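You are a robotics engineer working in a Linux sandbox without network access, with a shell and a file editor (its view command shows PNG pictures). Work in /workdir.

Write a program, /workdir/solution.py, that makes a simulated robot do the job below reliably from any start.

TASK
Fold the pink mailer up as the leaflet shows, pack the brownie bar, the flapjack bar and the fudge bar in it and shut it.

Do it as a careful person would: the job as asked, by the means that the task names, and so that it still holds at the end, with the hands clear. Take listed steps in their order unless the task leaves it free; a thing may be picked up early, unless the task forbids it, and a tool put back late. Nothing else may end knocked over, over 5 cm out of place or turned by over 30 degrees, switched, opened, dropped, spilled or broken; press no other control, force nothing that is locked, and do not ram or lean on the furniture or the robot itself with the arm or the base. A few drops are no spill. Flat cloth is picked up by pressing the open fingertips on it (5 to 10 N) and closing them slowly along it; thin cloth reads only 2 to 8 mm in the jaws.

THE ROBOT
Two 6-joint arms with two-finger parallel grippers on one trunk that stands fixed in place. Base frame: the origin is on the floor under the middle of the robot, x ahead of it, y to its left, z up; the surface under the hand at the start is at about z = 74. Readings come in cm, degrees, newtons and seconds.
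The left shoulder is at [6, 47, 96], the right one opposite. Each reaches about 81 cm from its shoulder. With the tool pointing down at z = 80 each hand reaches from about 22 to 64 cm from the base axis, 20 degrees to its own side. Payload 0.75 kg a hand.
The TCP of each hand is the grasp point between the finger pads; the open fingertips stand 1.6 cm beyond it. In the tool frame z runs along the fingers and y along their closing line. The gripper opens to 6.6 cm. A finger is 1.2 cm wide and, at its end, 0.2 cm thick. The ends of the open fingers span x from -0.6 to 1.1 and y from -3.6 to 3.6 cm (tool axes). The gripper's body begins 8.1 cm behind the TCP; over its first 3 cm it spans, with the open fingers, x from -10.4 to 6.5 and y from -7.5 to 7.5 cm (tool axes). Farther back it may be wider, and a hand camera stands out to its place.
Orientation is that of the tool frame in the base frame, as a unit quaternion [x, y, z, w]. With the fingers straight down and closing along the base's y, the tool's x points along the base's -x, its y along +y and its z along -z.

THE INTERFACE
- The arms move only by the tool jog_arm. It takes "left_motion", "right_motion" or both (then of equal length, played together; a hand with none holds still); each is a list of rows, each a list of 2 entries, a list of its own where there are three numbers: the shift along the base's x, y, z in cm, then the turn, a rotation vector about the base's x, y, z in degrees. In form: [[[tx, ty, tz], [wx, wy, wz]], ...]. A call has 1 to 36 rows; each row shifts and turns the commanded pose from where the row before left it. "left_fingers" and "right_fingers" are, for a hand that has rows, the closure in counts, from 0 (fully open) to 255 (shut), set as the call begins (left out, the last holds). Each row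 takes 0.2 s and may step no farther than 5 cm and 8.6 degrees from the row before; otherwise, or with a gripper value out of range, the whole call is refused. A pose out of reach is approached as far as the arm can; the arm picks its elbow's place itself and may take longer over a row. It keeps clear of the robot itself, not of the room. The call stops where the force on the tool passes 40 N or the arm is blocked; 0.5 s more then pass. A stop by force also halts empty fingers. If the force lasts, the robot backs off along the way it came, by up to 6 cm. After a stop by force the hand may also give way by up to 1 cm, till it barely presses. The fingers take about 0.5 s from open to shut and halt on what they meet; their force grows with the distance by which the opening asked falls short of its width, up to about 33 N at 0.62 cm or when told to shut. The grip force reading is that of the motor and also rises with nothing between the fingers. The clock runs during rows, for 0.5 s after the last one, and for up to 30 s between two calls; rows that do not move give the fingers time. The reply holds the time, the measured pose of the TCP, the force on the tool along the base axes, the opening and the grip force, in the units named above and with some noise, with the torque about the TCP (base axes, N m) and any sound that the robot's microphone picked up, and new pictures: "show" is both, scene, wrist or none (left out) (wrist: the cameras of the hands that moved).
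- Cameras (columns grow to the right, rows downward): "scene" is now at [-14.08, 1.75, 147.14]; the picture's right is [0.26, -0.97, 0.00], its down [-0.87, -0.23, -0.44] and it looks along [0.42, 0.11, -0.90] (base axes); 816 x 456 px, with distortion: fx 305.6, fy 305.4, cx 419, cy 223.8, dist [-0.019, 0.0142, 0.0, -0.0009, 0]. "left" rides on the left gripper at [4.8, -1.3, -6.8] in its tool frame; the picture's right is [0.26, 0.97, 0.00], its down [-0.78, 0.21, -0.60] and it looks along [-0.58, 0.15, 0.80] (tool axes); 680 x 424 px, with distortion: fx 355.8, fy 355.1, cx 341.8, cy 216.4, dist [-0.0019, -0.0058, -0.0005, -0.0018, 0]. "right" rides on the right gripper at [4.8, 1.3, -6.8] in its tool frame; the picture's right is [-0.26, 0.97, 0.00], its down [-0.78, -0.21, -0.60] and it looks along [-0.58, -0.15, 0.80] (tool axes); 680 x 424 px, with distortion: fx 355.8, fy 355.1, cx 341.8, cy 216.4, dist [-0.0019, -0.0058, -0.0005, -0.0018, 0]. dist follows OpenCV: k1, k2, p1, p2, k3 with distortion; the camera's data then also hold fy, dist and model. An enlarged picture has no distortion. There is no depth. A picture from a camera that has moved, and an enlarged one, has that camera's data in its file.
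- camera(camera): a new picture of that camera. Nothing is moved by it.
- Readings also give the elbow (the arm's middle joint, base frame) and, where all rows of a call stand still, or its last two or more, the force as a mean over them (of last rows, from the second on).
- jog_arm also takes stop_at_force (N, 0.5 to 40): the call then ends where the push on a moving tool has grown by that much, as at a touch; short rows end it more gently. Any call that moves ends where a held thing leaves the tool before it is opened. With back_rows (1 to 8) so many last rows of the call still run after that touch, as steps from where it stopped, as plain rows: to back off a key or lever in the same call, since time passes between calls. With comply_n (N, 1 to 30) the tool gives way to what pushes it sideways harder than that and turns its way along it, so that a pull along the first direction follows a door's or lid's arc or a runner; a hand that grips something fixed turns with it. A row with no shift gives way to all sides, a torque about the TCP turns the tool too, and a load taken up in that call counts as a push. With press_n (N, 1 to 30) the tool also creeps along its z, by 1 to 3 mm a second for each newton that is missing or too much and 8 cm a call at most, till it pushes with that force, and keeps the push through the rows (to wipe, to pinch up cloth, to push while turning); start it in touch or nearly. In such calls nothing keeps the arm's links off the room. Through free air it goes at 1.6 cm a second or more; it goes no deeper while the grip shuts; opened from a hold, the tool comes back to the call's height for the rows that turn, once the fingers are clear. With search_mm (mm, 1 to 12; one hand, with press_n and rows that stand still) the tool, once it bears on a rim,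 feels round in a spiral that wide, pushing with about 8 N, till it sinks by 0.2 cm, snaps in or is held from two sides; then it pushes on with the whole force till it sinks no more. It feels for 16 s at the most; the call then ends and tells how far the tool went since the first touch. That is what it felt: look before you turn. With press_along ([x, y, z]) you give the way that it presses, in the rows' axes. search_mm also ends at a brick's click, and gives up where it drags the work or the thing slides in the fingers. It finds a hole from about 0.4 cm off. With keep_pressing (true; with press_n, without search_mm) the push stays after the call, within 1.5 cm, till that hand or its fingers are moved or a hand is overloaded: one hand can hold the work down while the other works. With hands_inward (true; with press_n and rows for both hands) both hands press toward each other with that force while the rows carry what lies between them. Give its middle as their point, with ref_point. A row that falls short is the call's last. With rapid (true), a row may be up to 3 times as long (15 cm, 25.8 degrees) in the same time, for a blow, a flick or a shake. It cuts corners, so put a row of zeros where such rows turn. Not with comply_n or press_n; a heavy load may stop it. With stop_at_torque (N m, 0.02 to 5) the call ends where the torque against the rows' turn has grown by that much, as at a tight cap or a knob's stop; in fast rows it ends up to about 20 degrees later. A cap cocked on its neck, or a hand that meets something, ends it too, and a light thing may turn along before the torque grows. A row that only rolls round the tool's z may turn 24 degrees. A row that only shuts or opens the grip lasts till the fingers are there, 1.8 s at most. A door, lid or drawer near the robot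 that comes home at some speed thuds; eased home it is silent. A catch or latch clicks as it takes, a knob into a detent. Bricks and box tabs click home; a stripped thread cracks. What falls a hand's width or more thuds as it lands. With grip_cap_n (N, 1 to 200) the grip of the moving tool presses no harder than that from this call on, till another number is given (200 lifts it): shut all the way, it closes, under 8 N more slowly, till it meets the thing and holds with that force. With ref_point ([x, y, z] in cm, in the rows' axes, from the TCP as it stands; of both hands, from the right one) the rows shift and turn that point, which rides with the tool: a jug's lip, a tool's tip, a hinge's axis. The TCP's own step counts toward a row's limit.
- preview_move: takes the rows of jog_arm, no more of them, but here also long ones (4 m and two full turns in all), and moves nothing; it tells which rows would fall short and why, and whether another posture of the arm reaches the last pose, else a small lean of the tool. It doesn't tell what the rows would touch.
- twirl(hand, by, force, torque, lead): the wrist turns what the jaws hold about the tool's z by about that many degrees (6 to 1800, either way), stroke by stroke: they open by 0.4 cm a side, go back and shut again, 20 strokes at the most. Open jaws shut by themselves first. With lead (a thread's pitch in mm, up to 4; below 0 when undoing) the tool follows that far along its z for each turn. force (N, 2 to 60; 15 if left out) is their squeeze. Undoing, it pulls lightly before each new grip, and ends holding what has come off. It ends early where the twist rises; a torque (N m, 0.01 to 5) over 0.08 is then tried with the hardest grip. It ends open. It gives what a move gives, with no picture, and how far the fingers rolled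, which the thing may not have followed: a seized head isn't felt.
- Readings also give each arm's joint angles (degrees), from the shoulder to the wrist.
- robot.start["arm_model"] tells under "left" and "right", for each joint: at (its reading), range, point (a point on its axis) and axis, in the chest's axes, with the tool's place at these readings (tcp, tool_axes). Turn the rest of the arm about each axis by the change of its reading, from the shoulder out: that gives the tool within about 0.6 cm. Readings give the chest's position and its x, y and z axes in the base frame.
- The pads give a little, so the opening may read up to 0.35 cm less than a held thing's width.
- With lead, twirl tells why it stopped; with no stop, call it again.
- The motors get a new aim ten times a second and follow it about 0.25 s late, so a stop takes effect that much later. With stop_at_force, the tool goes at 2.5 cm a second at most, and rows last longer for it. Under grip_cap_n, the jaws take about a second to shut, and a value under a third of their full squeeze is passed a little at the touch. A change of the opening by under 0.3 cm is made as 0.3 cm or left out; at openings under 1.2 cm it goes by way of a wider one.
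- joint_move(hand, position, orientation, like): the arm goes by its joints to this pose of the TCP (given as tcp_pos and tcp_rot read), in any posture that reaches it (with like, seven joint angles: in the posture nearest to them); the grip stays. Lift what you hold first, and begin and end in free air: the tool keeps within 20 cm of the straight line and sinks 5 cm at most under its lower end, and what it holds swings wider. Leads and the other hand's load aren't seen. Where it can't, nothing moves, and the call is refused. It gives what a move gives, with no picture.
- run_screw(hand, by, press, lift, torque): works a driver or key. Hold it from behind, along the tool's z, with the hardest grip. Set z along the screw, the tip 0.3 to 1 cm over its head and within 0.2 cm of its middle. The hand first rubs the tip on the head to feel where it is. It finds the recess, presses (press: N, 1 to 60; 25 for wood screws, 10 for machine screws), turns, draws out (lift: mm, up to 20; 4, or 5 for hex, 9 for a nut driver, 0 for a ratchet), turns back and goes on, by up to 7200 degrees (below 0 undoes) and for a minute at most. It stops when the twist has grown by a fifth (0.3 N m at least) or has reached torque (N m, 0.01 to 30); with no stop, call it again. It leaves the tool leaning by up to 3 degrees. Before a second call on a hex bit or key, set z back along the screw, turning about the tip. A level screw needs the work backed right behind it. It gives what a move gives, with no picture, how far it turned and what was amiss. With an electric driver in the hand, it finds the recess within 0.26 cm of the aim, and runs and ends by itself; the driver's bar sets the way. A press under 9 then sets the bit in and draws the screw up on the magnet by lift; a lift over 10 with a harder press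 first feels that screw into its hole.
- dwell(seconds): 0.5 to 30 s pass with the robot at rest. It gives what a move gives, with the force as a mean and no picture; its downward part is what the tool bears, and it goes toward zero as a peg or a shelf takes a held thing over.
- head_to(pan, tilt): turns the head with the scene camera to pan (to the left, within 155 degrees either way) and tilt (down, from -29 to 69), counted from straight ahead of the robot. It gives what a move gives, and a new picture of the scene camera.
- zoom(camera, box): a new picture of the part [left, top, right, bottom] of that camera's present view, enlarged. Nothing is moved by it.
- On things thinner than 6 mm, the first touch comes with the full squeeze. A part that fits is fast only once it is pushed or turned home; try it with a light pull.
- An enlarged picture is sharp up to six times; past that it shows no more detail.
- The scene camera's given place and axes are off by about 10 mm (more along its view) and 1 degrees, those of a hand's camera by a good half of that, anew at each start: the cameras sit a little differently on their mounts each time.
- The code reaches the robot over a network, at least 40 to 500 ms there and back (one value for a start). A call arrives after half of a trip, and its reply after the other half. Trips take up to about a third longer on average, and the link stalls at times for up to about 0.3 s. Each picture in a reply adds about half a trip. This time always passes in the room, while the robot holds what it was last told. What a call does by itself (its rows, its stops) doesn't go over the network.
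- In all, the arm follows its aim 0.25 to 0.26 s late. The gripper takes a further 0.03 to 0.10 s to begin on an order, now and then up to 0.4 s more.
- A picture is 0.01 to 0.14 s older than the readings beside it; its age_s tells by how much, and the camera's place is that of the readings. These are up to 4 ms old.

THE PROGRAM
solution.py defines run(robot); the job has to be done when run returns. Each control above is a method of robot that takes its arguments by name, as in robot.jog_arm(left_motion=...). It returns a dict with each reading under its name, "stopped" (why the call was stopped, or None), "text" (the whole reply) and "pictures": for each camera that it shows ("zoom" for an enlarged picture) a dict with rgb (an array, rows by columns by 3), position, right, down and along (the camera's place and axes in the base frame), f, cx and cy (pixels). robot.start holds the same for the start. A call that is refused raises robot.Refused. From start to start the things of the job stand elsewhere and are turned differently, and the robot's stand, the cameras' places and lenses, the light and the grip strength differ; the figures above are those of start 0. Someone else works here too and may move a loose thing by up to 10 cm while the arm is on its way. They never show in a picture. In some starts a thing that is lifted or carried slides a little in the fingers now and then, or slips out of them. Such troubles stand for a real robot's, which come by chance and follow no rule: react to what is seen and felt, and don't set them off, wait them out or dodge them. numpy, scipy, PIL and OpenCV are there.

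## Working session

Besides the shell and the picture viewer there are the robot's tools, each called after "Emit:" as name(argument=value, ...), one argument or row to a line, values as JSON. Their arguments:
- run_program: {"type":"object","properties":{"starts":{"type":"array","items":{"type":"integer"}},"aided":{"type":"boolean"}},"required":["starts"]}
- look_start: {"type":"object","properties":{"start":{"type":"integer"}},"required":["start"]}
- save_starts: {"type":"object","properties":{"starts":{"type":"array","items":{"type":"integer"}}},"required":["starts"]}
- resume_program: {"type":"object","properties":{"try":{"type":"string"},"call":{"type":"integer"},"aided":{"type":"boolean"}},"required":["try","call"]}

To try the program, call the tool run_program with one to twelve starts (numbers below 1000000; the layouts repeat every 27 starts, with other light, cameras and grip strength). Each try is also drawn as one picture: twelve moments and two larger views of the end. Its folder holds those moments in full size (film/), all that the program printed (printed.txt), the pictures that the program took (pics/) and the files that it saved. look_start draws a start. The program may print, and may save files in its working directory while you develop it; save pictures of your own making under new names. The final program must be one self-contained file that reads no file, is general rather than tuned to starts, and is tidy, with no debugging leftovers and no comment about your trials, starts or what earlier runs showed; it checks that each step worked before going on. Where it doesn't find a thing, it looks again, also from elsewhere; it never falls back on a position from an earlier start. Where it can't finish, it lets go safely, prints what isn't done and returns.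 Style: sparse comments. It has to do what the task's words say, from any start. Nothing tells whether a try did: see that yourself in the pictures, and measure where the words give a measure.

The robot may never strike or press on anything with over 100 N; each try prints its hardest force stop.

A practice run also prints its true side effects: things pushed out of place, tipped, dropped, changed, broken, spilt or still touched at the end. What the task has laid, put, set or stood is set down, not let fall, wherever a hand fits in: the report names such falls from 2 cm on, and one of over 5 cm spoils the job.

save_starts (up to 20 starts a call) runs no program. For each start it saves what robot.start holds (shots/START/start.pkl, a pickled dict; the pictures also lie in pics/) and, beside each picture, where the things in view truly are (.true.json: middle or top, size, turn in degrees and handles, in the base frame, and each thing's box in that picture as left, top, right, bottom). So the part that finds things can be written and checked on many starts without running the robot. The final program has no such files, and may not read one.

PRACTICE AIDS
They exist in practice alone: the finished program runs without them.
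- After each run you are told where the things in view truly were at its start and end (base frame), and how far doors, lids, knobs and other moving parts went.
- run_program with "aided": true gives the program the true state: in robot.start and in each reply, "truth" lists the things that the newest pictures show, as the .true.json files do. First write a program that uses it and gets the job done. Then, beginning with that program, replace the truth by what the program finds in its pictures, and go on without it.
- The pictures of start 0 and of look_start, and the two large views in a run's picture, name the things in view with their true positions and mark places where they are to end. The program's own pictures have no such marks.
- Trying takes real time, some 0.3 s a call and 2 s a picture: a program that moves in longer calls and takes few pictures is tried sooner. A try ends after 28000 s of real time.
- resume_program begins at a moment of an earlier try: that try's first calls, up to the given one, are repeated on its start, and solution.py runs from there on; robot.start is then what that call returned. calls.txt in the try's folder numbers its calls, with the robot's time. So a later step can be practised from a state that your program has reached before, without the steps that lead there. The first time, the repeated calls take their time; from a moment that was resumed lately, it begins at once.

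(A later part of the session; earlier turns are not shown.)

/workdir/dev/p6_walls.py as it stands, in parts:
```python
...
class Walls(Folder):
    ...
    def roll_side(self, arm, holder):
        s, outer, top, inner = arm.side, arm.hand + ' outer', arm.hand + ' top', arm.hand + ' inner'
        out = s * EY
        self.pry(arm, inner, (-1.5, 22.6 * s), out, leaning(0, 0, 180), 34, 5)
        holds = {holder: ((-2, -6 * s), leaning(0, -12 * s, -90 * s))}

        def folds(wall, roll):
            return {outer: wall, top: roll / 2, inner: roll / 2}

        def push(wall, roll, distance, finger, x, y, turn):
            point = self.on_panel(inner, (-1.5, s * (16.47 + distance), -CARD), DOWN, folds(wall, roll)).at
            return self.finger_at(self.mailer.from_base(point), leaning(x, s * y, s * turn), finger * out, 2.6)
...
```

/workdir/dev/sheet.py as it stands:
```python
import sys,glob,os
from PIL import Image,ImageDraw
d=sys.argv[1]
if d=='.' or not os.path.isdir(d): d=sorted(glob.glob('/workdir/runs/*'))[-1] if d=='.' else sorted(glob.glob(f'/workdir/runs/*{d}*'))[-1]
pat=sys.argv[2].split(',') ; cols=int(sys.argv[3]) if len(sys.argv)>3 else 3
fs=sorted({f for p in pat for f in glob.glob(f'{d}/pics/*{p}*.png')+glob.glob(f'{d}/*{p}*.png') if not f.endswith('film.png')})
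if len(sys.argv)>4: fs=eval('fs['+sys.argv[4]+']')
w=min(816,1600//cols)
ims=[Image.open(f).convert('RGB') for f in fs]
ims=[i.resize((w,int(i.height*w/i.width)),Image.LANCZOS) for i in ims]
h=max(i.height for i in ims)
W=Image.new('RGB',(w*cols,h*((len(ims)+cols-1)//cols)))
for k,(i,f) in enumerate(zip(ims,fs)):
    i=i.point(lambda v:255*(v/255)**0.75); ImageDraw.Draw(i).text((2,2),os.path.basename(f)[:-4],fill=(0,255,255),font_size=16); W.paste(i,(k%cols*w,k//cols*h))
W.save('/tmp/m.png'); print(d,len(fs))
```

```bash
cd /workdir/dev; cat debug.py; cat /tmp/e.py; cat build.sh dry.sh ls.sh lg.sh; cat clear.py
```

```text
# ======================= debugging =======================
import builtins, pickle, os, time
np.set_printoptions(precision=2, suppress=True, linewidth=200)
_log = None
def print(*a):
    global _log
    if _log is None: _log = open('log.txt', 'w')
    builtins.print(*a, file=_log, flush=True)
SHORT={'front wall':'F','back wall':'B','lid':'Lid','tuck flap':'T','left front ear':'lfe','right front ear':'rfe','left back ear':'lbe','right back ear':'rbe','left outer wall':'lo','left wall top':'lt','left inner wall':'li','right outer wall':'ro','right wall top':'rt','right inner wall':'ri','left lid wing':'lw','right lid wing':'rw'}
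LONG={'front wall':'front','back wall':'back','lid':'lid','tuck flap':'tuck'}
for _s in SIDE:
    LONG.update({f'{_s} front ear':f'{_s} front ear',f'{_s} back ear':f'{_s} back ear',f'{_s} outer wall':f'{_s} outer',f'{_s} wall top':f'{_s} top',f'{_s} inner wall':f'{_s} inner',f'{_s} lid wing':f'{_s} wing'})
DBG=dict(n=0,truth={},time=0,pic=0,quiet=False)
def truth_line(T):
    m=T.get('pink mailer')
    return (f"[{m['centre']} {wrap(m['yaw']+90):.0f} t{m['tilt']}] " if m else '')+' '.join(f"{v}={T['pink mailer '+k]['now']:.{int(abs(T['pink mailer '+k]['now'])<10)}f}" for k,v in SHORT.items() if 'pink mailer '+k in T and abs(T['pink mailer '+k]['now'])>=0.3)
def true_mailer():
    T=DBG['truth']; m=T['pink mailer']
    return Mailer(*m['centre'][:2],wrap(m['yaw']+90),{v:T['pink mailer '+k]['now'] for k,v in LONG.items() if 'pink mailer '+k in T})
_call=Rig.call
def _dbg_call(self,name,**k):
    r=_call(self,name,**k); DBG['n']+=1; DBG['time']=r.get('time',DBG['time'])
    s=f"#{DBG['n']} t{DBG['time']:.0f} {name[:4]}"
    M=getattr(self,'mailer',None)
    for h,a in self.arms.items():
        if h+'_motion' in k or k.get('hand')==h:
            p=a.pose.at; e=p-a.goal.at
            if M: p=M.from_base(p); e=e@M.axes
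            s+=f" | {h[0]} {p} e{e} F{(a.force@M.axes if M else a.force).round(0)} w{a.width:.2f}/{a.squeeze:.0f}"
    if r.get('stopped'): s+=' STOP '+r['stopped'][:90]
    for key in r:
        if 'out of reach' in key: s+=' !!'+key[:30]+str(r[key])[:80]
        if 'sound' in key or 'heard' in key: s+=f' {key}:{r[key]}'
    if r.get('pictures') and r.get('truth'):
        T={t['name']:t for t in r['truth']}; DBG['truth'].update(T); s+='\n      ## '+truth_line(T)
    if r.get('stopped') or not DBG['quiet'] and name!='joint_move': print(s)
    return r
Rig.call=_dbg_call
def checkpoint(rig,name):
    robot=rig.robot; rig.robot=None
    pickle.dump((rig,dict(DBG)),open(f'ck_{name}.pkl','wb')); rig.robot=robot
    print(f'=== checkpoint {name} at call',DBG['n'])
def restore(robot,path):
    rig,d=pickle.load(open(path,'rb')); DBG.update(d); rig.robot=robot
    for a in rig.arms.values(): a.__dict__.setdefault('push',np.zeros(3))
    return rig
import sys as _sys, types as _types
_m=_sys.modules['sol_dbg']=_types.ModuleType('sol_dbg')
for _k,_v in list(globals().items()):
    if isinstance(_v,type) and _v.__module__==__name__: _v.__module__='sol_dbg'; setattr(_m,_k,_v)
def draw(picture,lens,mailer,name):
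    im=np.ascontiguousarray(picture.rgb).copy()
    for o in mailer.outlines().values():
        for a,b in zip(o,np.roll(o,-1,0)):
            P=a+(b-a)*np.linspace(0,1,12)[:,None]; P=P[lens.depth(P)>2]
            if len(P)>1: cv2.polylines(im,[np.round(lens.project(P)*8).astype(np.int32)],False,(0,255,0),1,cv2.LINE_AA,3)
    cv2.imwrite(f"{DBG['n']:03d}_{name}.png",im[...,::-1])
def snap(rig,centre=(0,0,3),w=70,name='z'):
    """scene zoom round a point of the mailer frame"""
    if 'scene' not in DBG: DBG['scene']=Lens.of(rig.call('camera',camera='scene')['pictures']['scene'])
    c=DBG['scene'].project(rig.mailer.to_base(centre))[0]
    return rig.call('zoom',camera='scene',box=[int(c[0]-w),int(c[1]-w*.62),int(c[0]+w),int(c[1]+w*.62)])

# ---- clearance warnings for every motion, by the believed mailer
def _loft(secs,d):
    P=[]
    for a,b in zip(secs,secs[1:]):
        a,b=np.array(a,float),np.array(b,float)
        for t in np.linspace(0,1,int(abs(a[0]-b[0])/d)+2):
            z,x0,x1,y0,y1=a+(b-a)*t
            xs=np.linspace(x0,x1,int(abs(x1-x0)/d)+2); ys=np.linspace(y0,y1,int(abs(y1-y0)/d)+2)
            P+=[(x,y,z) for x in xs for y in (y0,y1)]+[(x,y,z) for y in ys for x in (x0,x1)]
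    return np.array(P)
_F=_loft([(1.6,-.25,.75,0,.16),(-4,-2.2,2.45,.48,2.5),(-5.2,-2.7,2.8,.58,2.55),(-7.3,-2.5,2.5,.65,2.6)],1.0)
_B={'rail':_loft([(-7.3,-2.5,2,-7.5,7.5),(-10,-2.5,2,-7.5,7.5)],1.4),'d405':_loft([(-9,-10.4,-6,-2.1,2.1),(-13.5,-10.4,-2.5,-2.1,2.1)],1.4),
 'cam':_loft([(-7.5,3.5,6.5,-2.9,2.9),(-9.7,2,6.5,-2.9,2.9)],1.4),'body':_loft([(-10,-3,3,-3.5,3.5),(-23,-3,3,-3.5,3.5)],1.8)}
def _cloud(arm,q,w,fingers):
    p,R=arm.pose_at(q); parts=dict(_B)
    if fingers: parts['fing']=np.r_[_F+[0,w/2,0],_F*[1,-1,1]-[0,w/2,0]]
    C={k:(v-TIP)@R.T+p for k,v in parts.items()}
    pts=forward(arm.hand,q+arm.errors[:6])[2]; d=unit(pts[4]-pts[2]); a=unit(np.cross(d,UP)); b=np.cross(d,a)
    C['fore']=np.array([pts[2]+d*t+3*(a*cosd(k)+b*sind(k)) for t in range(0,31,3) for k in range(0,360,45)])
    return C
def _pd(P,R,t,outline):
    q=(P-t)@R; q=q[np.abs(q[:,2])<2]
    if not len(q): return 9
    a=np.array(outline,float); b=np.roll(a,-1,0); ab=b-a
    u=np.clip(((q[:,None,:2]-a)*ab).sum(2)/(ab*ab).sum(1),0,1)
    d=np.linalg.norm(q[:,None,:2]-(a+u[...,None]*ab),axis=2).min(1)
    cr=((a[:,1]>q[:,None,1])!=(b[:,1]>q[:,None,1]))&(q[:,None,0]<ab[:,0]*(q[:,None,1]-a[:,1])/(ab[:,1]+1e-12)+a[:,0])
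    d[cr.sum(1)%2==1]=0
    return np.hypot(d,q[:,2]).min()
def check_motion(rig,arm,Q,fingers,lim=1.0):
    from scipy.spatial import cKDTree
    other=[a for a in rig.arms.values() if a is not arm][0]
    tree=cKDTree(np.concatenate(list(_cloud(other,other.wanted,other.width,True).values())))
    fr={n:f for n,f in rig.mailer.frames().items() if f[0][2,2]<0.9999}; out={}
    for q in Q:
        for k,P in _cloud(arm,q,arm.width,fingers).items():
            d={'table':P[:,2].min()-TABLE,'plate':np.hypot(np.maximum(P[:,0]-17.3,0),np.maximum(P[:,2]-83.3,0)).min()-1,'other':tree.query(P,distance_upper_bound=4)[0].min()-1.5}
            d.update({n:_pd(P,*f,PANELS[n][3]) for n,f in fr.items()})
            for n,v in d.items(): out[k,n]=min(out.get((k,n),9),v)
    s=' '.join(f"{a}/{b.replace('right ','r.').replace('left ','l.')}={v:.1f}" for (a,b),v in sorted(out.items(),key=lambda kv:kv[1]) if v<lim)
    Q=np.array(Q)
    if np.abs(Q[:,[3,5]]).max()>171 or Q[:,4].max()>123 or Q[:,4].min()<-102: s+=f' LIMIT {Q[:,3:].min(0).round()} {Q[:,3:].max(0).round()}'
    if Q[:,1].max()>66: s+=f' Q2={Q[:,1].max():.0f}'
    if not fingers and np.abs(Q[:,4]).min()<12: s+=' SINGULAR'
    import inspect
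    if s: print('   near',arm.hand[0],'jump' if fingers else 'rows','<'.join(f.function for f in inspect.stack(0)[2:5] if f.function not in('run','steps','<module>')),f"B{rig.mailer.folds['back']:.0f}",s[:110])
_jump=Rig.jump
def _dbg_jump(self,arm,joints):
    if DBG.get('check'): check_motion(self,arm,[arm.wanted+(joints-arm.wanted)*t for t in np.linspace(0,1,int(np.abs(joints-arm.wanted).max()/3)+2)],True)
    _jump(self,arm,joints)
Rig.jump=_dbg_jump
_row=Arm.row
def _dbg_row(self,pose):
    r=_row(self,pose); self.__dict__.setdefault('trace',[]).append(self.wanted); return r
Arm.row=_dbg_row
_move=Rig.move
def _dbg_move(self,paths,*a,**k):
    for arm in paths: arm.trace=[]
    r=_move(self,paths,*a,**k)
    if DBG.get('check'):
        for arm in paths: check_motion(self,arm,arm.trace[::2]+arm.trace[-1:],False,DBG.get("lim",0.6))
    return r
Rig.move=_dbg_move
class Dry:
    """a robot that does just what it is told, for checking paths offline"""
    def __init__(s,rig): s.rig=rig; s.w={h:6.6 for h in SIDE}; s.q={h:a.wanted for h,a in rig.arms.items()}
    def reply(s):
        r=dict(stopped=None,pictures={})
        for h,q in s.q.items():
            p,R=forward(h,q)[:2]
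            r.update({h+'_tcp_pos':p,h+'_tcp_rot':Rotation.from_matrix(R).as_quat(),h+'_joint angles':np.insert(q,2,0),h+'_grip_width':s.w[h],h+'_grip_force':5,h+'_contact_force':[0,0,0],h+'_torque':[0,0,0]})
        return r
    def joint_move(s,hand,like,**k): s.q[hand]=np.delete(like,2); return s.reply()
    def jog_arm(s,**k):
        for h,a in s.rig.arms.items():
            if h+'_motion' in k: s.q[h]=a.wanted
            if h+'_fingers' in k: s.w[h]=6.6*(1-k[h+'_fingers']/255)
        return s.reply()
    def __getattr__(s,n): return lambda **k: s.reply()
def dry(cls,mailer):
    global print,snap
    print=builtins.print; snap=lambda *a,**k:None
    class S: start=pickle.load(open('/workdir/shots/26/start.pkl','rb'))
    g=cls(S); g.mailer=mailer; DBG.update(check=True,quiet=True)
    for a in g.arms.values(): a.wanted=np.r_[PARK,0,80,0]; a.learn_lag=lambda:None
    g.robot=Dry(g); g.look=lambda r,m=0,folds=():g.fold({n:g.mailer.folds[n]+4*(g.mailer.folds[n]<8) for n in folds})
    return g

def survey(g,offset=(-0.6,-0.3,0.1)):
    """debug stand-in for the estimator: takes the truth, and saves the picture with it"""
    for a in g.arms.values(): g.park(a)
    if isinstance(g.robot,Dry): return
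    g.call('camera',camera='scene')
    r=snap(g,(2,0,8),125); m=true_mailer()
    pickle.dump((r['pictures']['zoom'],(m.x,m.y,m.yaw,m.folds),(g.mailer.x,g.mailer.y,g.mailer.yaw,g.mailer.folds)),open(f"sv_{DBG['n']:03d}.pkl",'wb'))
    g.mailer=m.changed(offset)
def steps(g):
    L,R=g.arms.values()
    g.raise_front(); survey(g)
    checkpoint(g,'d')
    g.turn_ear(L,R,'back'); survey(g)
    g.turn_ear(L,R,'front'); survey(g)
    g.turn_ear(R,L,'back')
    g.turn_ear(R,L,'front'); survey(g)
    checkpoint(g,'f')
    g.roll_side(L,R); survey(g)
    checkpoint(g,'g')
def run(robot):
    g=restore(robot,'../036_start26/ck_c.pkl'); g.__class__=Walls; g.fold({'back':80})
    steps(g)
#!/bin/bash
cd /workdir; cat dev/p[0-9]_*.py > dev/sol.py
if [ -n "$1" ]; then cat dev/sol.py dev/debug.py "$@" > solution.py; else cp dev/sol.py solution.py; fi
#!/bin/bash
# dev/dry.sh 'python code using dry(...)': runs solution.py's classes offline
cd /workdir; dev/build.sh /tmp/e.py; (cat solution.py; echo; echo "checkpoint=lambda g,n:builtins.print('==',n)"; echo "$1") > /tmp/dry_run.py; cd /tmp; python3 /tmp/dry_run.py
#!/bin/bash
/workdir/dev/lg.sh ${1:-60} "$2" '##|STOP|!!|===|near|look|Trouble'
#!/bin/bash
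# compact log of the last run (or of the run matching $2): last $1 lines; $3 = grep filter
d=$(ls -d /workdir/runs/*${2}* | tail -1); echo $d
python3 - "$d" "${1:-40}" "${3:-.}" <<'P'
import sys,re
t=open(sys.argv[1]+'/log.txt').read()
t=re.sub(r'\n +## ',' ## ',t); t=re.sub(r' +',' ',t); t=t.replace('[ ','[').replace(' ]',']').replace('jog_ | ','').replace(', 74.1]',']').replace('np.float64','')
t=re.sub(r'#\d+ t\d+ came.*\n','',t); t=re.sub(r' t\d+ ',' ',t); t=t.replace('. ',' ').replace('.]',']')
t=re.sub(r' \w+=-?[0-2]\.\d\b','',t); t=re.sub(r' arm \[[^\]]*\]','',t); t=t.replace(' {}','').replace(' t0]',']')
L=[l for l in t.split('\n') if l and 'near l rows' not in l and 'near r rows' not in l and re.search(sys.argv[3],l)]
if sys.argv[3]!='.': L=[re.sub(r' [lr] \[.*##',' ##',l) if '##' in l and 'STOP' not in l and '!!' not in l else l for l in L]
print('\n'.join(l[:200] for l in L[-int(sys.argv[2]):]))
P
import sys; sys.path.insert(0,'/workdir/dev')
from sol import *
np.set_printoptions(precision=1,suppress=True,linewidth=200)
def loft(secs,d=0.35):
    """secs: (z,x0,x1,y0,y1) -> surface points"""
    P=[]
    for a,b in zip(secs,secs[1:]):
        a,b=np.array(a,float),np.array(b,float)
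        for t in np.linspace(0,1,int(abs(a[0]-b[0])/d)+2):
            z,x0,x1,y0,y1=a+(b-a)*t
            xs=np.linspace(x0,x1,int(abs(x1-x0)/d)+2); ys=np.linspace(y0,y1,int(abs(y1-y0)/d)+2)
            if t in (0,1): P+=[(x,y,z) for x in xs for y in ys]
            else: P+=[(x,y,z) for x in xs for y in (y0,y1)]+[(x,y,z) for y in ys for x in (x0,x1)]
    return np.array(P)
FING=loft([(1.6,-.25,.75,0,.16),(-4,-2.2,2.45,.48,2.5),(-5.2,-2.7,2.8,.58,2.55),(-7.3,-2.5,2.5,.65,2.6)],.3)
BODY={'rail':loft([(-7.3,-2.5,2,-7.5,7.5),(-10,-2.5,2,-7.5,7.5)],.5),'d405':loft([(-9,-10.4,-6,-2.1,2.1),(-13.5,-10.4,-2.5,-2.1,2.1)],.5),
 'cam':loft([(-7.5,3.5,6.5,-2.9,2.9),(-9.7,2,6.5,-2.9,2.9)],.5),'body':loft([(-10,-3,3,-3.5,3.5),(-23,-3,3,-3.5,3.5)],.6)}
def cloud(pose,w,skip=0.0):
    F=FING[FING[:,2]<=1.6-skip]
    parts={'f+':F+[0,w/2,0],'f-':F*[1,-1,1]-[0,w/2,0],**BODY}
    return {k:(v-TIP)@pose.axes.T+pose.at for k,v in parts.items()}
def panel_dist(P,R,t,outline):
    q=(P-t)@R; o=np.array(outline,float); a=o; b=np.roll(o,-1,0); ab=b-a
    u=np.clip(((q[:,None,:2]-a)*ab).sum(2)/(ab*ab).sum(1),0,1)
    d=np.linalg.norm(q[:,None,:2]-(a+u[...,None]*ab),axis=2).min(1)
    cr=((a[:,1]>q[:,None,1])!=(b[:,1]>q[:,None,1]))&(q[:,None,0]<ab[:,0]*(q[:,None,1]-a[:,1])/(ab[:,1]+1e-12)+a[:,0])
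    d[cr.sum(1)%2==1]=0
    return np.hypot(d,q[:,2])-CARD/2
def clear(pose,w,m,skip=1.2,lim=1.0,hand=None,others=None,flat=False):
    out={}
    C=cloud(pose,w,skip)
    for k,P in C.items():
        out[k,'table']=P[:,2].min()-TABLE
        out[k,'plate']=np.hypot(np.maximum(P[:,0]-17.3,0),np.maximum(P[:,2]-83.3,0)).min()-1
        for n,(R,t) in m.frames().items():
            if not flat and R[2,2]>0.9999: continue
            out[k,n]=panel_dist(P,R,t,PANELS[n][3]).min()
        if others:
            from scipy.spatial import cKDTree
            out[k,'other']=cKDTree(np.concatenate(list(cloud(*others).values()))).query(P)[0].min()-1
    s=' '.join(f"{a}/{b.replace('right ','r.').replace('left ','l.')}={v:.1f}" for (a,b),v in sorted(out.items(),key=lambda kv:kv[1]) if v<lim)
    if hand:
        wr=pose.at-pose.axes@(TIP+vec(0,0,HAND))-vec(6,47*SIDE[hand],96)
        q=inverse(hand,pose.at-pose.axes@TIP,pose.axes,vec(45,10,80,0,60,0))
        s=f"reach {np.linalg.norm(wr):.1f} q{q[3:].round(0)} "+s
    return s,out
def render(items,m,name='/tmp/v.png'):
    """items: list of frames, each a (mailer,[(pose,w),...]); three orthographic views per frame"""
    rows=[]
    for m,grips in items:
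        views=[]
        for A in (np.array([[0,-1,0],[-1,0,0],[0,0,1]]),np.array([[0,-1,0],[0,0,-1],[-1,0,0]]),np.array([[1,0,0],[0,0,-1],[0,-1,0]])):
            im=np.full((300,420,3),255,np.uint8); o=vec(m.x,m.y,TABLE+8)
            pr=lambda P:((P-o)@A.T)[:,:2]*8+[210,170]
            for pose,w in grips:
                for k,P in cloud(pose,w).items():
                    for p in pr(P).astype(int): cv2.circle(im,tuple(p),1,(150,150,150) if k[0]!='f' else (200,120,60),-1)
            for n,O in m.outlines().items(): cv2.polylines(im,[pr(O).astype(np.int32)],True,(80,0,220),1)
            views.append(im)
        rows.append(np.vstack(views))
    cv2.imwrite(name,np.hstack(rows))
class G(Folder):
    def __init__(s,m): s.mailer=m
def sparse():
    global FING,BODY
    FING=loft([(1.6,-.25,.75,0,.16),(-4,-2.2,2.45,.48,2.5),(-5.2,-2.7,2.8,.58,2.55),(-7.3,-2.5,2.5,.65,2.6)],.7)
    BODY={'rail':loft([(-7.3,-2.5,2,-7.5,7.5),(-10,-2.5,2,-7.5,7.5)],1.2),'d405':loft([(-9,-10.4,-6,-2.1,2.1),(-13.5,-10.4,-2.5,-2.1,2.1)],1.2),
     'cam':loft([(-7.5,3.5,6.5,-2.9,2.9),(-9.7,2,6.5,-2.9,2.9)],1.2),'body':loft([(-10,-3,3,-3.5,3.5),(-23,-3,3,-3.5,3.5)],1.5)}
def score(pose,w,m,hand,contact,skip=1.5,others=None):
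    """worst clearance; finger points count relative to their distance from the contact"""
    P=np.concatenate(list(cloud(pose,w).values())); r=np.linalg.norm(P-contact,axis=1); P=P[r>skip]; r=r[r>skip]
    d=np.minimum(P[:,2]-TABLE,np.hypot(np.maximum(P[:,0]-17.3,0),np.maximum(P[:,2]-83.3,0))-1)
    for n,(R,t) in m.frames().items():
        if R[2,2]>0.9999: continue
        near=np.abs((P-t)@R[:,2])<2.5
        if near.any(): d[near]=np.minimum(d[near],panel_dist(P[near],R,t,PANELS[n][3])-0.3)
    wr=np.linalg.norm(pose.at-pose.axes@(TIP+vec(0,0,HAND))-vec(6,47*SIDE[hand],96))
    q=inverse(hand,pose.at-pose.axes@TIP,pose.axes,vec(45,10,80,0,60,0))
    return min(((d+0.3)/np.clip(r/6,0.3,1)).min()-0.3,2,(59-wr)/2,(abs(q[4])-15)/8,(118-abs(q[4]))/8)
def wrists(hand,pose):
    q=inverse(hand,pose.at-pose.axes@TIP,pose.axes,vec(45,10,80,0,60,0))
    return [wrap(q[3:]),wrap(q[3:]*vec(1,-1,1)+vec(180,0,180))]
def room(w): return min((168-abs(w[0]))/8,(168-abs(w[2]))/8,(120-w[1])/8,(100+w[1])/8)
def plan(stages,grid,hand,maxstep=45,pre=None):
    """stages: list of fn(params)->(pose,w,mailer,contact); bottleneck path over the grid"""
    layers=[]
    for f in stages:
        L=[]
        for g in grid:
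            pose,w,m,c=f(g)
            wr=np.linalg.norm(pose.at-pose.axes@(TIP+vec(0,0,HAND))-vec(6,47*SIDE[hand],96))
            if wr>58.5: continue
            W=[x for x in wrists(hand,pose) if room(x)>0]
            if not W: continue
            sc=score(pose,w,m,hand,c)
            if sc>-0.3: L+=[(g,x,min(sc,room(x)),pose.axes) for x in W]
        layers.append(L); print(len(L),end=' ',flush=True)
    val=np.array([l[2] for l in layers[0]]); tot=np.minimum(val,1.5); back=[]
    for A,B in zip(layers,layers[1:]):
        wa=np.array([l[1] for l in A]); nv=[];nt=[];bk=[]
        for l in B:
            d=np.abs(wa-l[1]); ok=(d.max(1)<=maxstep)&(wa[:,1]*l[1][1]>0)
            v=np.where(ok,np.minimum(val,l[2]),-9); t=tot+min(l[2],1.5)-(d**2).sum(1)/3000
            k=(v*10+t).argmax(); nv.append(v[k]); nt.append(t[k]); bk.append(k)
        val,tot=np.array(nv),np.array(nt); back.append(bk)
    k=(val*10+tot).argmax(); print('best',val[k]); path=[k]
    for bk in back[::-1]: path.append(bk[path[-1]])
    for L,k in zip(layers,path[::-1]): print(L[k][0],L[k][1].round(),round(L[k][2],2))
```

```bash
cd /workdir; sed -i 's/leaning(0, 0, 180), 34, 5)/leaning(0, 0, 180), 28, 5)/' dev/p6_walls.py; dev/dry.sh "g=dry(Walls,Mailer(40.5,4,0,{'back':78,'left wing':9})); DBG['lim']=0.6; steps(g)" | tail -30; dev/build.sh /tmp/e.py
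```

```text
   near l rows raise_front B78 rail/plate=0.5
== d
   near l rows hem<turn_ear B78 d405/l.wing=0.5
   near l rows hem<turn_ear B78 d405/l.wing=0.6
   near l rows withdraw<hem<turn_ear B78 d405/l.wing=0.6
   near r rows hem<turn_ear B78 d405/r.wing=0.6
   near r rows hem<turn_ear B78 d405/r.wing=0.6
   near r rows withdraw<hem<turn_ear B78 d405/r.wing=0.6
== f
   near l rows pry<roll_side B78 rail/l.front ear=0.2
   near l rows pry<roll_side B78 rail/l.front ear=0.2
== g
```

```bash
cd /workdir; sed -i 's/(-1.5, 22.6 \* s), out, leaning(0, 0, 180), 28, 5)/(-0.5, 22.6 * s), out, leaning(0, 0, 180), 24, 5)/' dev/p6_walls.py; dev/dry.sh "g=dry(Walls,Mailer(40.5,4,0,{'back':78,'left wing':9})); DBG['lim']=0.6; steps(g)" | tail -4; dev/build.sh /tmp/e.py
```

```text
   near r rows hem<turn_ear B78 d405/r.wing=0.6
   near r rows withdraw<hem<turn_ear B78 d405/r.wing=0.6
== f
== g
```

Emit:
resume_program(
  try="036_start26",
  call=114,
  aided=true,
)

```text
start 26: the program ran to its end; ended at 602 s after 142 calls; force stops 0; side effects: none; picture: runs/042_start26/film.png
truly, at the start (base frame, cm): pink mailer middle [31.5, -3.0, 74.1], turned -87.0 degrees; brownie bar middle [32.6, 32.6, 74.9], turned 144.0 degrees; pink mailer inside top [31.9, -2.9, 74.2], turned -87.0 degrees; flapjack bar middle [30.5, -34.2, 74.8], turned 31.0 degrees; fudge bar middle [51.3, -31.8, 74.8], turned 109.0 degrees; pink mailer left outer wall middle [30.9, 9.8, 74.1], turned to 0.0 degrees (shut 90.0, open 0.0); pink mailer left back ear middle [40.1, 9.5, 74.1], turned to 0.0 degrees (shut 90.0, open 0.0); pink mailer left wall top middle [30.7, 13.2, 74.1], turned to 0.0 degrees (shut 90.0, open 0.0); pink mailer left inner wall middle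 [30.6, 16.6, 74.1], turned to 0.0 degrees (shut 90.0, open 0.0); pink mailer back wall middle [40.8, -2.5, 74.1], turned to -0.0 degrees (shut 90.0, open 0.0); pink mailer left front ear middle [21.8, 8.6, 74.1], turned to -0.0 degrees (shut 90.0, open 0.0); pink mailer left lid wing middle [49.6, 9.1, 74.1], turned to 0.0 degrees (shut 90.0, open 0.0); pink mailer right inner wall middle [32.5, -22.6, 74.1], turned to 0.0 degrees (shut 90.0, open 0.0); pink mailer right wall top middle [32.3, -19.2, 74.1], turned to 0.0 degrees (shut 90.0, open 0.0); pink mailer front wall middle [22.3, -3.4, 74.1], turned to 0.0 degrees (shut 90.0, open 0.0); pink mailer right outer wall middle [32.2, -15.7, 74.1], turned to 0.0 degrees (shut 90.0, open 0.0)
truly, at the end (base frame, cm): pink mailer middle [41.4, 3.8, 74.1], turned -91.0 degrees; brownie bar middle [32.6, 32.6, 74.9], turned 144.0 degrees; pink mailer inside top [41.8, 3.8, 74.2], turned -91.0 degrees; flapjack bar middle [30.5, -34.2, 74.8], turned 31.0 degrees; fudge bar middle [51.3, -31.8, 74.8], turned 109.0 degrees; pink mailer left lid wing middle [50.1, 14.8, 86.4], turned to 8.9 degrees (shut 90.0, open 0.0); pink mailer right lid wing middle [50.2, -7.5, 86.3], turned to 0.0 degrees (shut 90.0, open 0.0); pink mailer right inner wall middle [41.2, -15.8, 74.2], turned to 0.4 degrees (shut 90.0, open 0.0); pink mailer right wall top middle [41.2, -12.4, 74.1], turned to 0.7 degrees (shut 90.0, open 0.0); pink mailer left inner wall middle [41.7, 23.3, 74.8], turned to 6.7 degrees (shut 90.0, open 0.0); pink mailer right front ear middle [37.1, -6.4, 77.6], turned to 71.3 degrees (shut 90.0, open 0.0); pink mailer tuck flap middle [52.2, 3.7, 94.8], turned to 0.1 degrees (shut 90.0, open 0.0); pink mailer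 right outer wall middle [41.3, -9.0, 74.1], turned to 0.1 degrees (shut 90.0, open 0.0); pink mailer left wall top middle [41.6, 20.0, 74.1], turned to 5.0 degrees (shut 90.0, open 0.0); pink mailer right back ear middle [45.5, -5.6, 77.7], turned to 90.6 degrees (shut 90.0, open 0.0); pink mailer left front ear middle [34.9, 15.9, 77.1], turned to 1.3 degrees (shut 90.0, open 0.0)
truly, parts that move: pink mailer left outer wall turns from 90 (shut) to 0 (open) degrees: 0 at the start, -0.1 to 1.7 on the way, 0 at the end; pink mailer left back ear turns from 90 (shut) to 0 (open) degrees: 0 at the start, 0 to 172 on the way, 96.5 at the end; pink mailer left wall top turns from 90 (shut) to 0 (open) degrees: 0 at the start, -0.4 to 8.2 on the way, 5 at the end; pink mailer left inner wall turns from 90 (shut) to 0 (open) degrees: 0 at the start, 0 to 25.4 on the way, 6.7 at the end; pink mailer back wall turns from 90 (shut) to 0 (open) degrees: -0 at the start, -0 to 84.9 on the way, 76.6 at the end; pink mailer left front ear turns from 90 (shut) to 0 (open) degrees: -0 at the start, -2.7 to 1.3 on the way, 1.3 at the end; pink mailer left lid wing turns from 90 (shut) to 0 (open) degrees: 0 at the start, 0 to 8.9 on the way, 8.9 at the end; pink mailer right inner wall turns from 90 (shut) to 0 (open) degrees: 0 at the start, 0 to 0.4 on the way, 0.4 at the end
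```

```bash
cd /workdir; dev/ls.sh 70; tail -5 runs/042_start26/printed.txt
```

```text
/workdir/runs/042_start26
#118 ## [[41.1, 4.1] -1] B=80 lw=8.8
 look [-0.04 -0.18 -0.84] [45 1] {'front': (1.2)} [40.46 3.82 -0.84]
#119 ## [[41.1, 4.1] -1] B=80 lw=8.8
 look [0.02 -0.09 -0] [24 0] [40.48 3.72 -0.85]
#124 ## [[41.0, 4.1] -1] F=8.2 B=79 lw=8.8
 look [-0.09 -0.02 -0.06] [45 0] {'front': (7.3)} [40.38 3.7 -0.9]
#127 ## [[41.0, 4.1] -1] F=8.2 B=79
 look [0.01 0.12 -0] [73 2] {'front': (7.7), 'back': (79.1)} [40.4 3.82 -0.9]
#131 zoom ## [[41.3, 4.2] -2] F=137 B=79
#138 zoom ## [[41.3, 4.2] -2] lw=8.8
=== checkpoint d at call 138
#142 ## [[41.3, 4.2] -2] lw=8.8
 look [0.2 0.34 -1] [19 7] [40.9 4.24 -2.9]
#146 l [6.1 7.86 4.41] e[-0.21 0.31 -0.16] F[-4 2 1] w0.41/5 STOP stopped in row 3 (left hand): the held thing left the tool; the commanded pose is now the 
#154 zoom ## [[41.7, 4.3] -3] lw=8.8
#157 ## [[41.7, 4.3] -3] lbe=97
 look [-1.35 0.64 -4.63] [23 43] [39.75 4.64 -7.53]
#168 zoom ## [[41.1, 4.5] -2] F=82 lbe=97 lw=8.8
#173 ## [[41.1, 4.5] -2] lbe=97 lw=8.8
 look [0.51 0.43 -0.54] [31 49] [41.01 4.63 -2.44]
#185 ## [[41.2, 4.6] -2] B=77 lbe=96 lw=8.9
 look [-0.58 -0.02 0.59] [112 11] [40.43 4.61 -1.85]
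#196 zoom ## [[41.5, 4.5] -1] F=79 B=77 lbe=96 lw=8.9
=== checkpoint f at call 196
#199 ## [[41.5, 4.5] -1] F=79 B=77 rfe=91 lbe=96 lw=8.9
 look [-0.19 0.4 -0.5] [25 3] {'left inner': (0.4)} [40.71 4.6 -1.4]
#200 ## [[41.5, 4.5] -1] F=79 B=77 rfe=91 lbe=96 lw=8.9
 look [-0.02 -0 0.03] [24 0] [40.7 4.6 -1.37]
#205 ## [[41.5, 4.4] -1] F=79 B=77 rfe=91 lbe=96 lw=8.9
 look [0.09 -0.14 0.22] [24 1] {'left inner': (0.2)} [40.79 4.46 -1.15]
#206 ## [[41.5, 4.4] -1] F=79 B=77 rfe=91 lbe=96 lw=8.9
 look [-0.03 -0.03 -0.07] [25 0] [40.76 4.43 -1.23]
#211 ## [[41.5, 4.2] -1] F=79 B=77 rfe=91 lbe=96 li=3.8 lw=8.9
 look [0.05 -0.09 0.05] [26 0] {'left inner': (3.5)} [40.81 4.34 -1.18]
#212 ## [[41.5, 4.2] -1] F=79 B=77 rfe=91 lbe=96 li=3.8 lw=8.9
 look [-0.01 -0.02 0.07] [25 0] [40.8 4.33 -1.11]
#217 ## [[41.6, 4.2] -1] F=79 B=77 rfe=91 lbe=96 li=6.4 lw=8.9
 look [0.12 -0.04 -0.03] [27 0] {'left inner': (6.4)} [40.92 4.28 -1.14]
#223 ## [[41.6, 4.2] -1] F=79 B=77 rfe=91 rbe=91 li=6.4
 look [0.14 0.08 -0.27] [31 29] {'left inner': (5.3)} [41.06 4.37 -1.4]
#228 zoom ## [[41.6, 4.1] -1] F=79 B=77 rfe=76 rbe=91 lt=5.0 li=6.7 lw=8.9
#230 zoom ## [[41.6, 4.1] -1] F=79 B=77 rfe=76 lbe=96 rbe=91 lw=8.9
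#232 zoom ## [[41.6, 4.1] -1] F=79 B=77 rfe=76 lbe=96 rbe=91 lw=8.9
#234 zoom ## [[41.6, 4.1] -1] F=79 B=77 rfe=76 lbe=96 rbe=91 lw=8.9
#236 zoom ## [[41.6, 4.1] -1] F=79 B=77 rfe=76 lbe=96 rbe=91 lw=8.9
#238 zoom ## [[41.6, 4.1] -1] F=79 B=77 rfe=76 lbe=96 rbe=91 lt=5.0 lw=8.9
#240 zoom ## [[41.6, 4.1] -1] F=79 B=77 rfe=76 lbe=96 rbe=91 lt=5.0 lw=8.9
#242 zoom ## [[41.6, 4.1] -1] F=79 B=77 rfe=76 lbe=96 rbe=91 lt=5.0 li=6.7
#246 zoom ## [[41.4, 3.8] -1] F=78 B=77 rfe=71 lbe=96 rbe=91 lt=5.0 li=6.7 lw=8.9
#248 zoom ## [[41.4, 3.8] -1] F=78 B=77 rfe=71 lbe=96 rbe=91 lt=5.0 li=6.7 lw=8.9
#250 zoom ## [[41.4, 3.8] -1] F=78 B=77 rfe=71 lbe=96 rbe=91 lt=5.0 li=6.7 lw=8.9
#252 zoom ## [[41.4, 3.8] -1] F=78 B=77 rfe=71 lbe=96 rbe=91 lt=5.0 li=6.7 lw=8.9
#256 zoom ## [[41.4, 3.8] -1] rfe=71 rbe=91 lt=5.0 li=6.7 lw=8.9
=== checkpoint g at call 256
```

```bash
cd /workdir; ls runs/042_start26 runs/042_start26/pics | head -100 | tr '\n' ' '; python3 dev/sheet.py . zoom 4 0:8
```

```text
runs/042_start26: 118_fit_left.png 119_fit_left.png 124_fit_left.png 127_fit_left.png 127_fit_right.png 142_fit_left.png 142_fit_right.png 157_fit_left.png 157_fit_right.png 173_fit_left.png 173_fit_right.png 185_fit_left.png 185_fit_right.png 199_fit_left.png 200_fit_left.png 205_fit_left.png 206_fit_left.png 211_fit_left.png 212_fit_left.png 217_fit_left.png 223_fit_left.png 223_fit_right.png calls.txt ck_d.pkl ck_f.pkl ck_g.pkl film film.png log.txt pics printed.txt solution.py sv_138.pkl sv_154.pkl sv_168.pkl sv_196.pkl sv_256.pkl  runs/042_start26/pics: 151_zoom.json 151_zoom.png 155_left.json 155_left.png 156_left.json 156_left.png 162_left.json 162_left.png 166_left.json 166_left.png 166_right.json 166_right.png 170_zoom.json 170_zoom.png 177_scene.json 177_scene.png 178_zoom.json 178_zoom.png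 182_left.json 182_left.png 182_right.json 182_right.png 194_scene.json 194_scene.png 195_zoom.json 195_zoom.png 198_left.json 198_left.png 198_right.json 198_right.png 209_scene.json 209_scene.png 210_zoom.json 210_zoom.png 215_left.json 215_left.png 215_right.json 215_right.png 228_left.json 228_left.png 228_right.json 228_right.png 239_scene.json 239_scene.png 240_zoom.json 240_zoom.png 243_left.json 243_left.png 244_left.json 244_left.png 249_left.json 249_left.png 250_left.json 250_left.png 256_left.json 256_left.png 257_left.json 257_left.png 263_left.json 263_left.png /workdir/runs/042_start26 8
```

View /tmp/m.png

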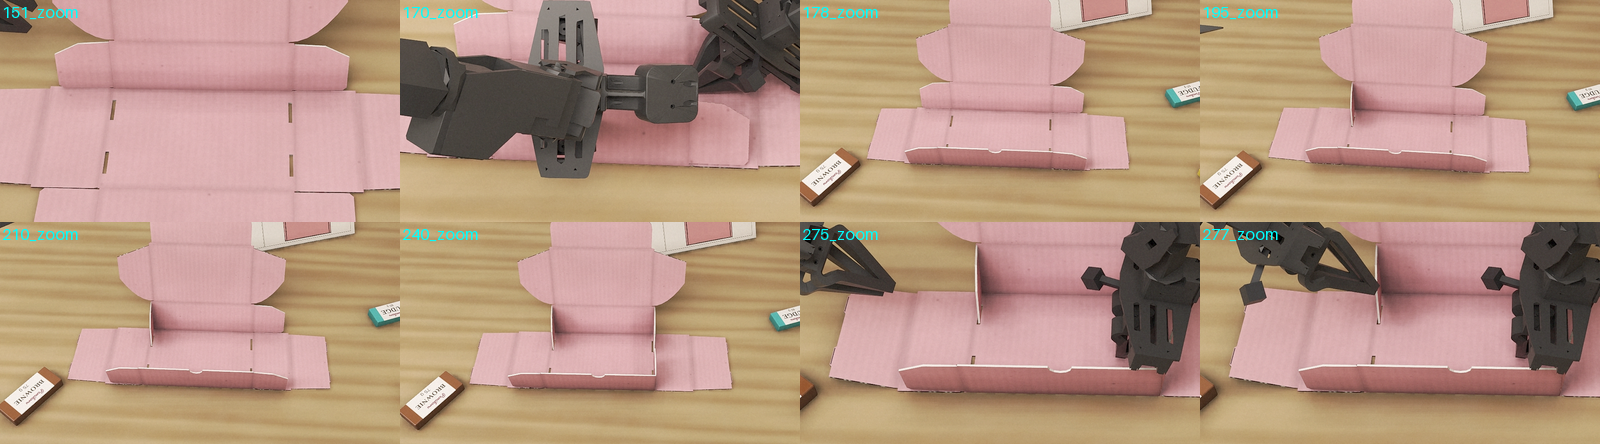

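```bash
cd /workdir; grep -E "^#(22[0-9]|23[0-2]|15[5-9]|16[0-6]) " runs/042_start26/log.txt | sed 's/  */ /g' | cut -c1-220; python3 - <<'E'
import cv2,numpy as np
d='/workdir/runs/042_start26/'
ims=[cv2.imread(d+n) for n in ('157_fit_left.png','157_fit_right.png','223_fit_left.png','223_fit_right.png')]
cv2.imwrite('/tmp/m.png',np.vstack([np.hstack(ims[:2]),np.hstack(ims[2:])]))
E
```

```text
#157 t395 jog_ | l [-6.98 15.97 7.03] e[-0.33 0.05 -0.04] F[ 4. -0. 3.] w6.60/0 | r [ 0.1 -13.68 2.23] e[ 0.1 0.32 -0.27] F[-7. -6. 4.] w0.00/24
#158 t399 jog_ | r [ 0.44 -14.26 0.06] e[ 0.44 -0.26 -0.04] F[ 2. -1. 14.] w0.00/24
#159 t404 jog_ | l [-5.53 9.2 1.97] e[ 0.15 -0.15 -0.03] F[ 7. -1. -6.] w6.60/0
#160 t406 jog_ | l [-4.62 7.18 2.77] e[ 0.09 -0.17 0.12] F[-0. 1. -6.] w3.81/0
#161 t408 jog_ | l [-6.16 7.22 2.74] e[ 0.05 -0.13 0.16] F[ 3. -2. -4.] w0.17/29
#162 t410 jog_ | l [-6.27 7.22 2.75] e[-0.06 -0.13 0.18] F[ 4. -1. -5.] w6.58/0
#163 t412 jog_ | l [-6.47 16.33 10.49] e[ 0.16 0.06 -0.11] F[ 8. -1. -6.] w6.58/0
#164 t414 jog_ | r [ -0.13 -17. 4.82] e[-0.13 0. -0.47] F[ 6. 7. -6.] w0.00/24
#223 t557 jog_ | l [-1.62 24.15 3.67] e[-0.12 0.24 0.11] F[-7. 1. 5.] w6.56/0 | r [-1.9 -5.67 2.65] e[0.1 0.33 0.15] F[ -8. -12. 3.] w0.00/25
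#224 t560 jog_ | r [-1.8 -5.68 0.1 ] e[0.2 0.32 0. ] F[-0. -1. 17.] w0.00/25
#225 t562 jog_ | l [-1.57 24.03 3.44] e[-0.07 0.12 -0.12] F[-8. -1. 4.] w2.57/0
#226 t565 jog_ | l [-1.5 20.36 3.48] e[-0. 0.07 -0.26] F[ 7. -0. -9.] w2.58/0
#227 t568 jog_ | l [-2.04 15.52 10.55] e[ 0.04 -0.09 -0.01] F[ 9. -1. -6.] w2.57/0
#228 t568 zoom
#229 t571 jog_ | l [-2.53 7.73 11.99] e[-0.05 -0.02 -0.24] F[-8. 5. 3.] w2.57/0
#230 t571 zoom
#231 t573 jog_ | l [-2.4 5.92 9.65] e[ 0.07 0.02 -0.27] F[-8. 6. 2.] w2.57/0
#232 t573 zoom
```

View /tmp/m.png

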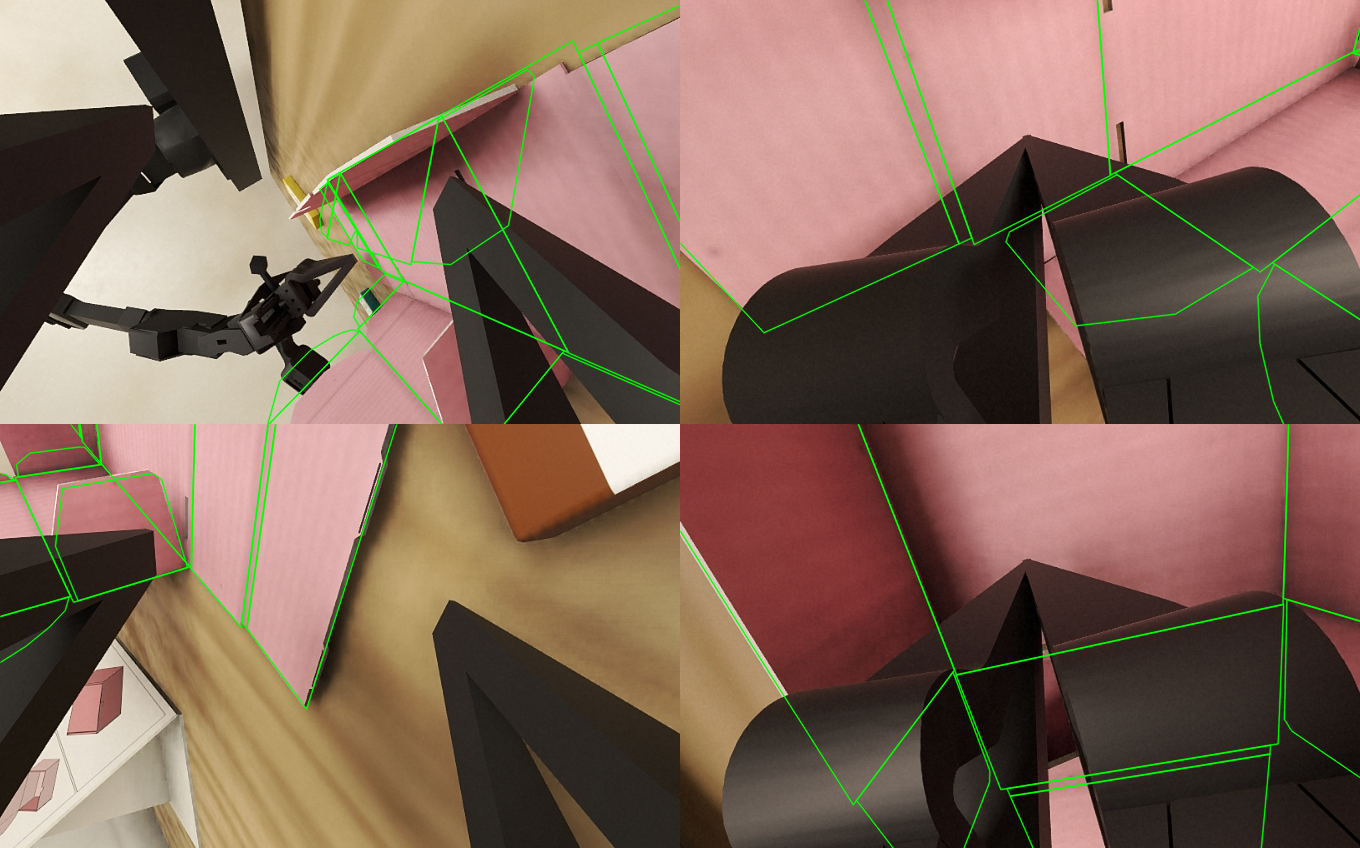

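```bash
cd /workdir; head -3 runs/042_start26/calls.txt; sed -n '112,117p;194,199p' runs/042_start26/calls.txt | cut -c1-150
```

```text
1 2.2 s joint_move
2 3.9 s joint_move
3 5.4 s head_to
112 275.5 s jog_arm
113 277.3 s jog_arm
114 277.9 s zoom
115 280.3 s joint_move
116 283.9 s joint_move
117 286.0 s joint_move
194 480.7 s joint_move
195 481.0 s camera
196 481.4 s zoom
197 484.4 s joint_move
198 486.4 s joint_move
199 488.0 s jog_arm
```

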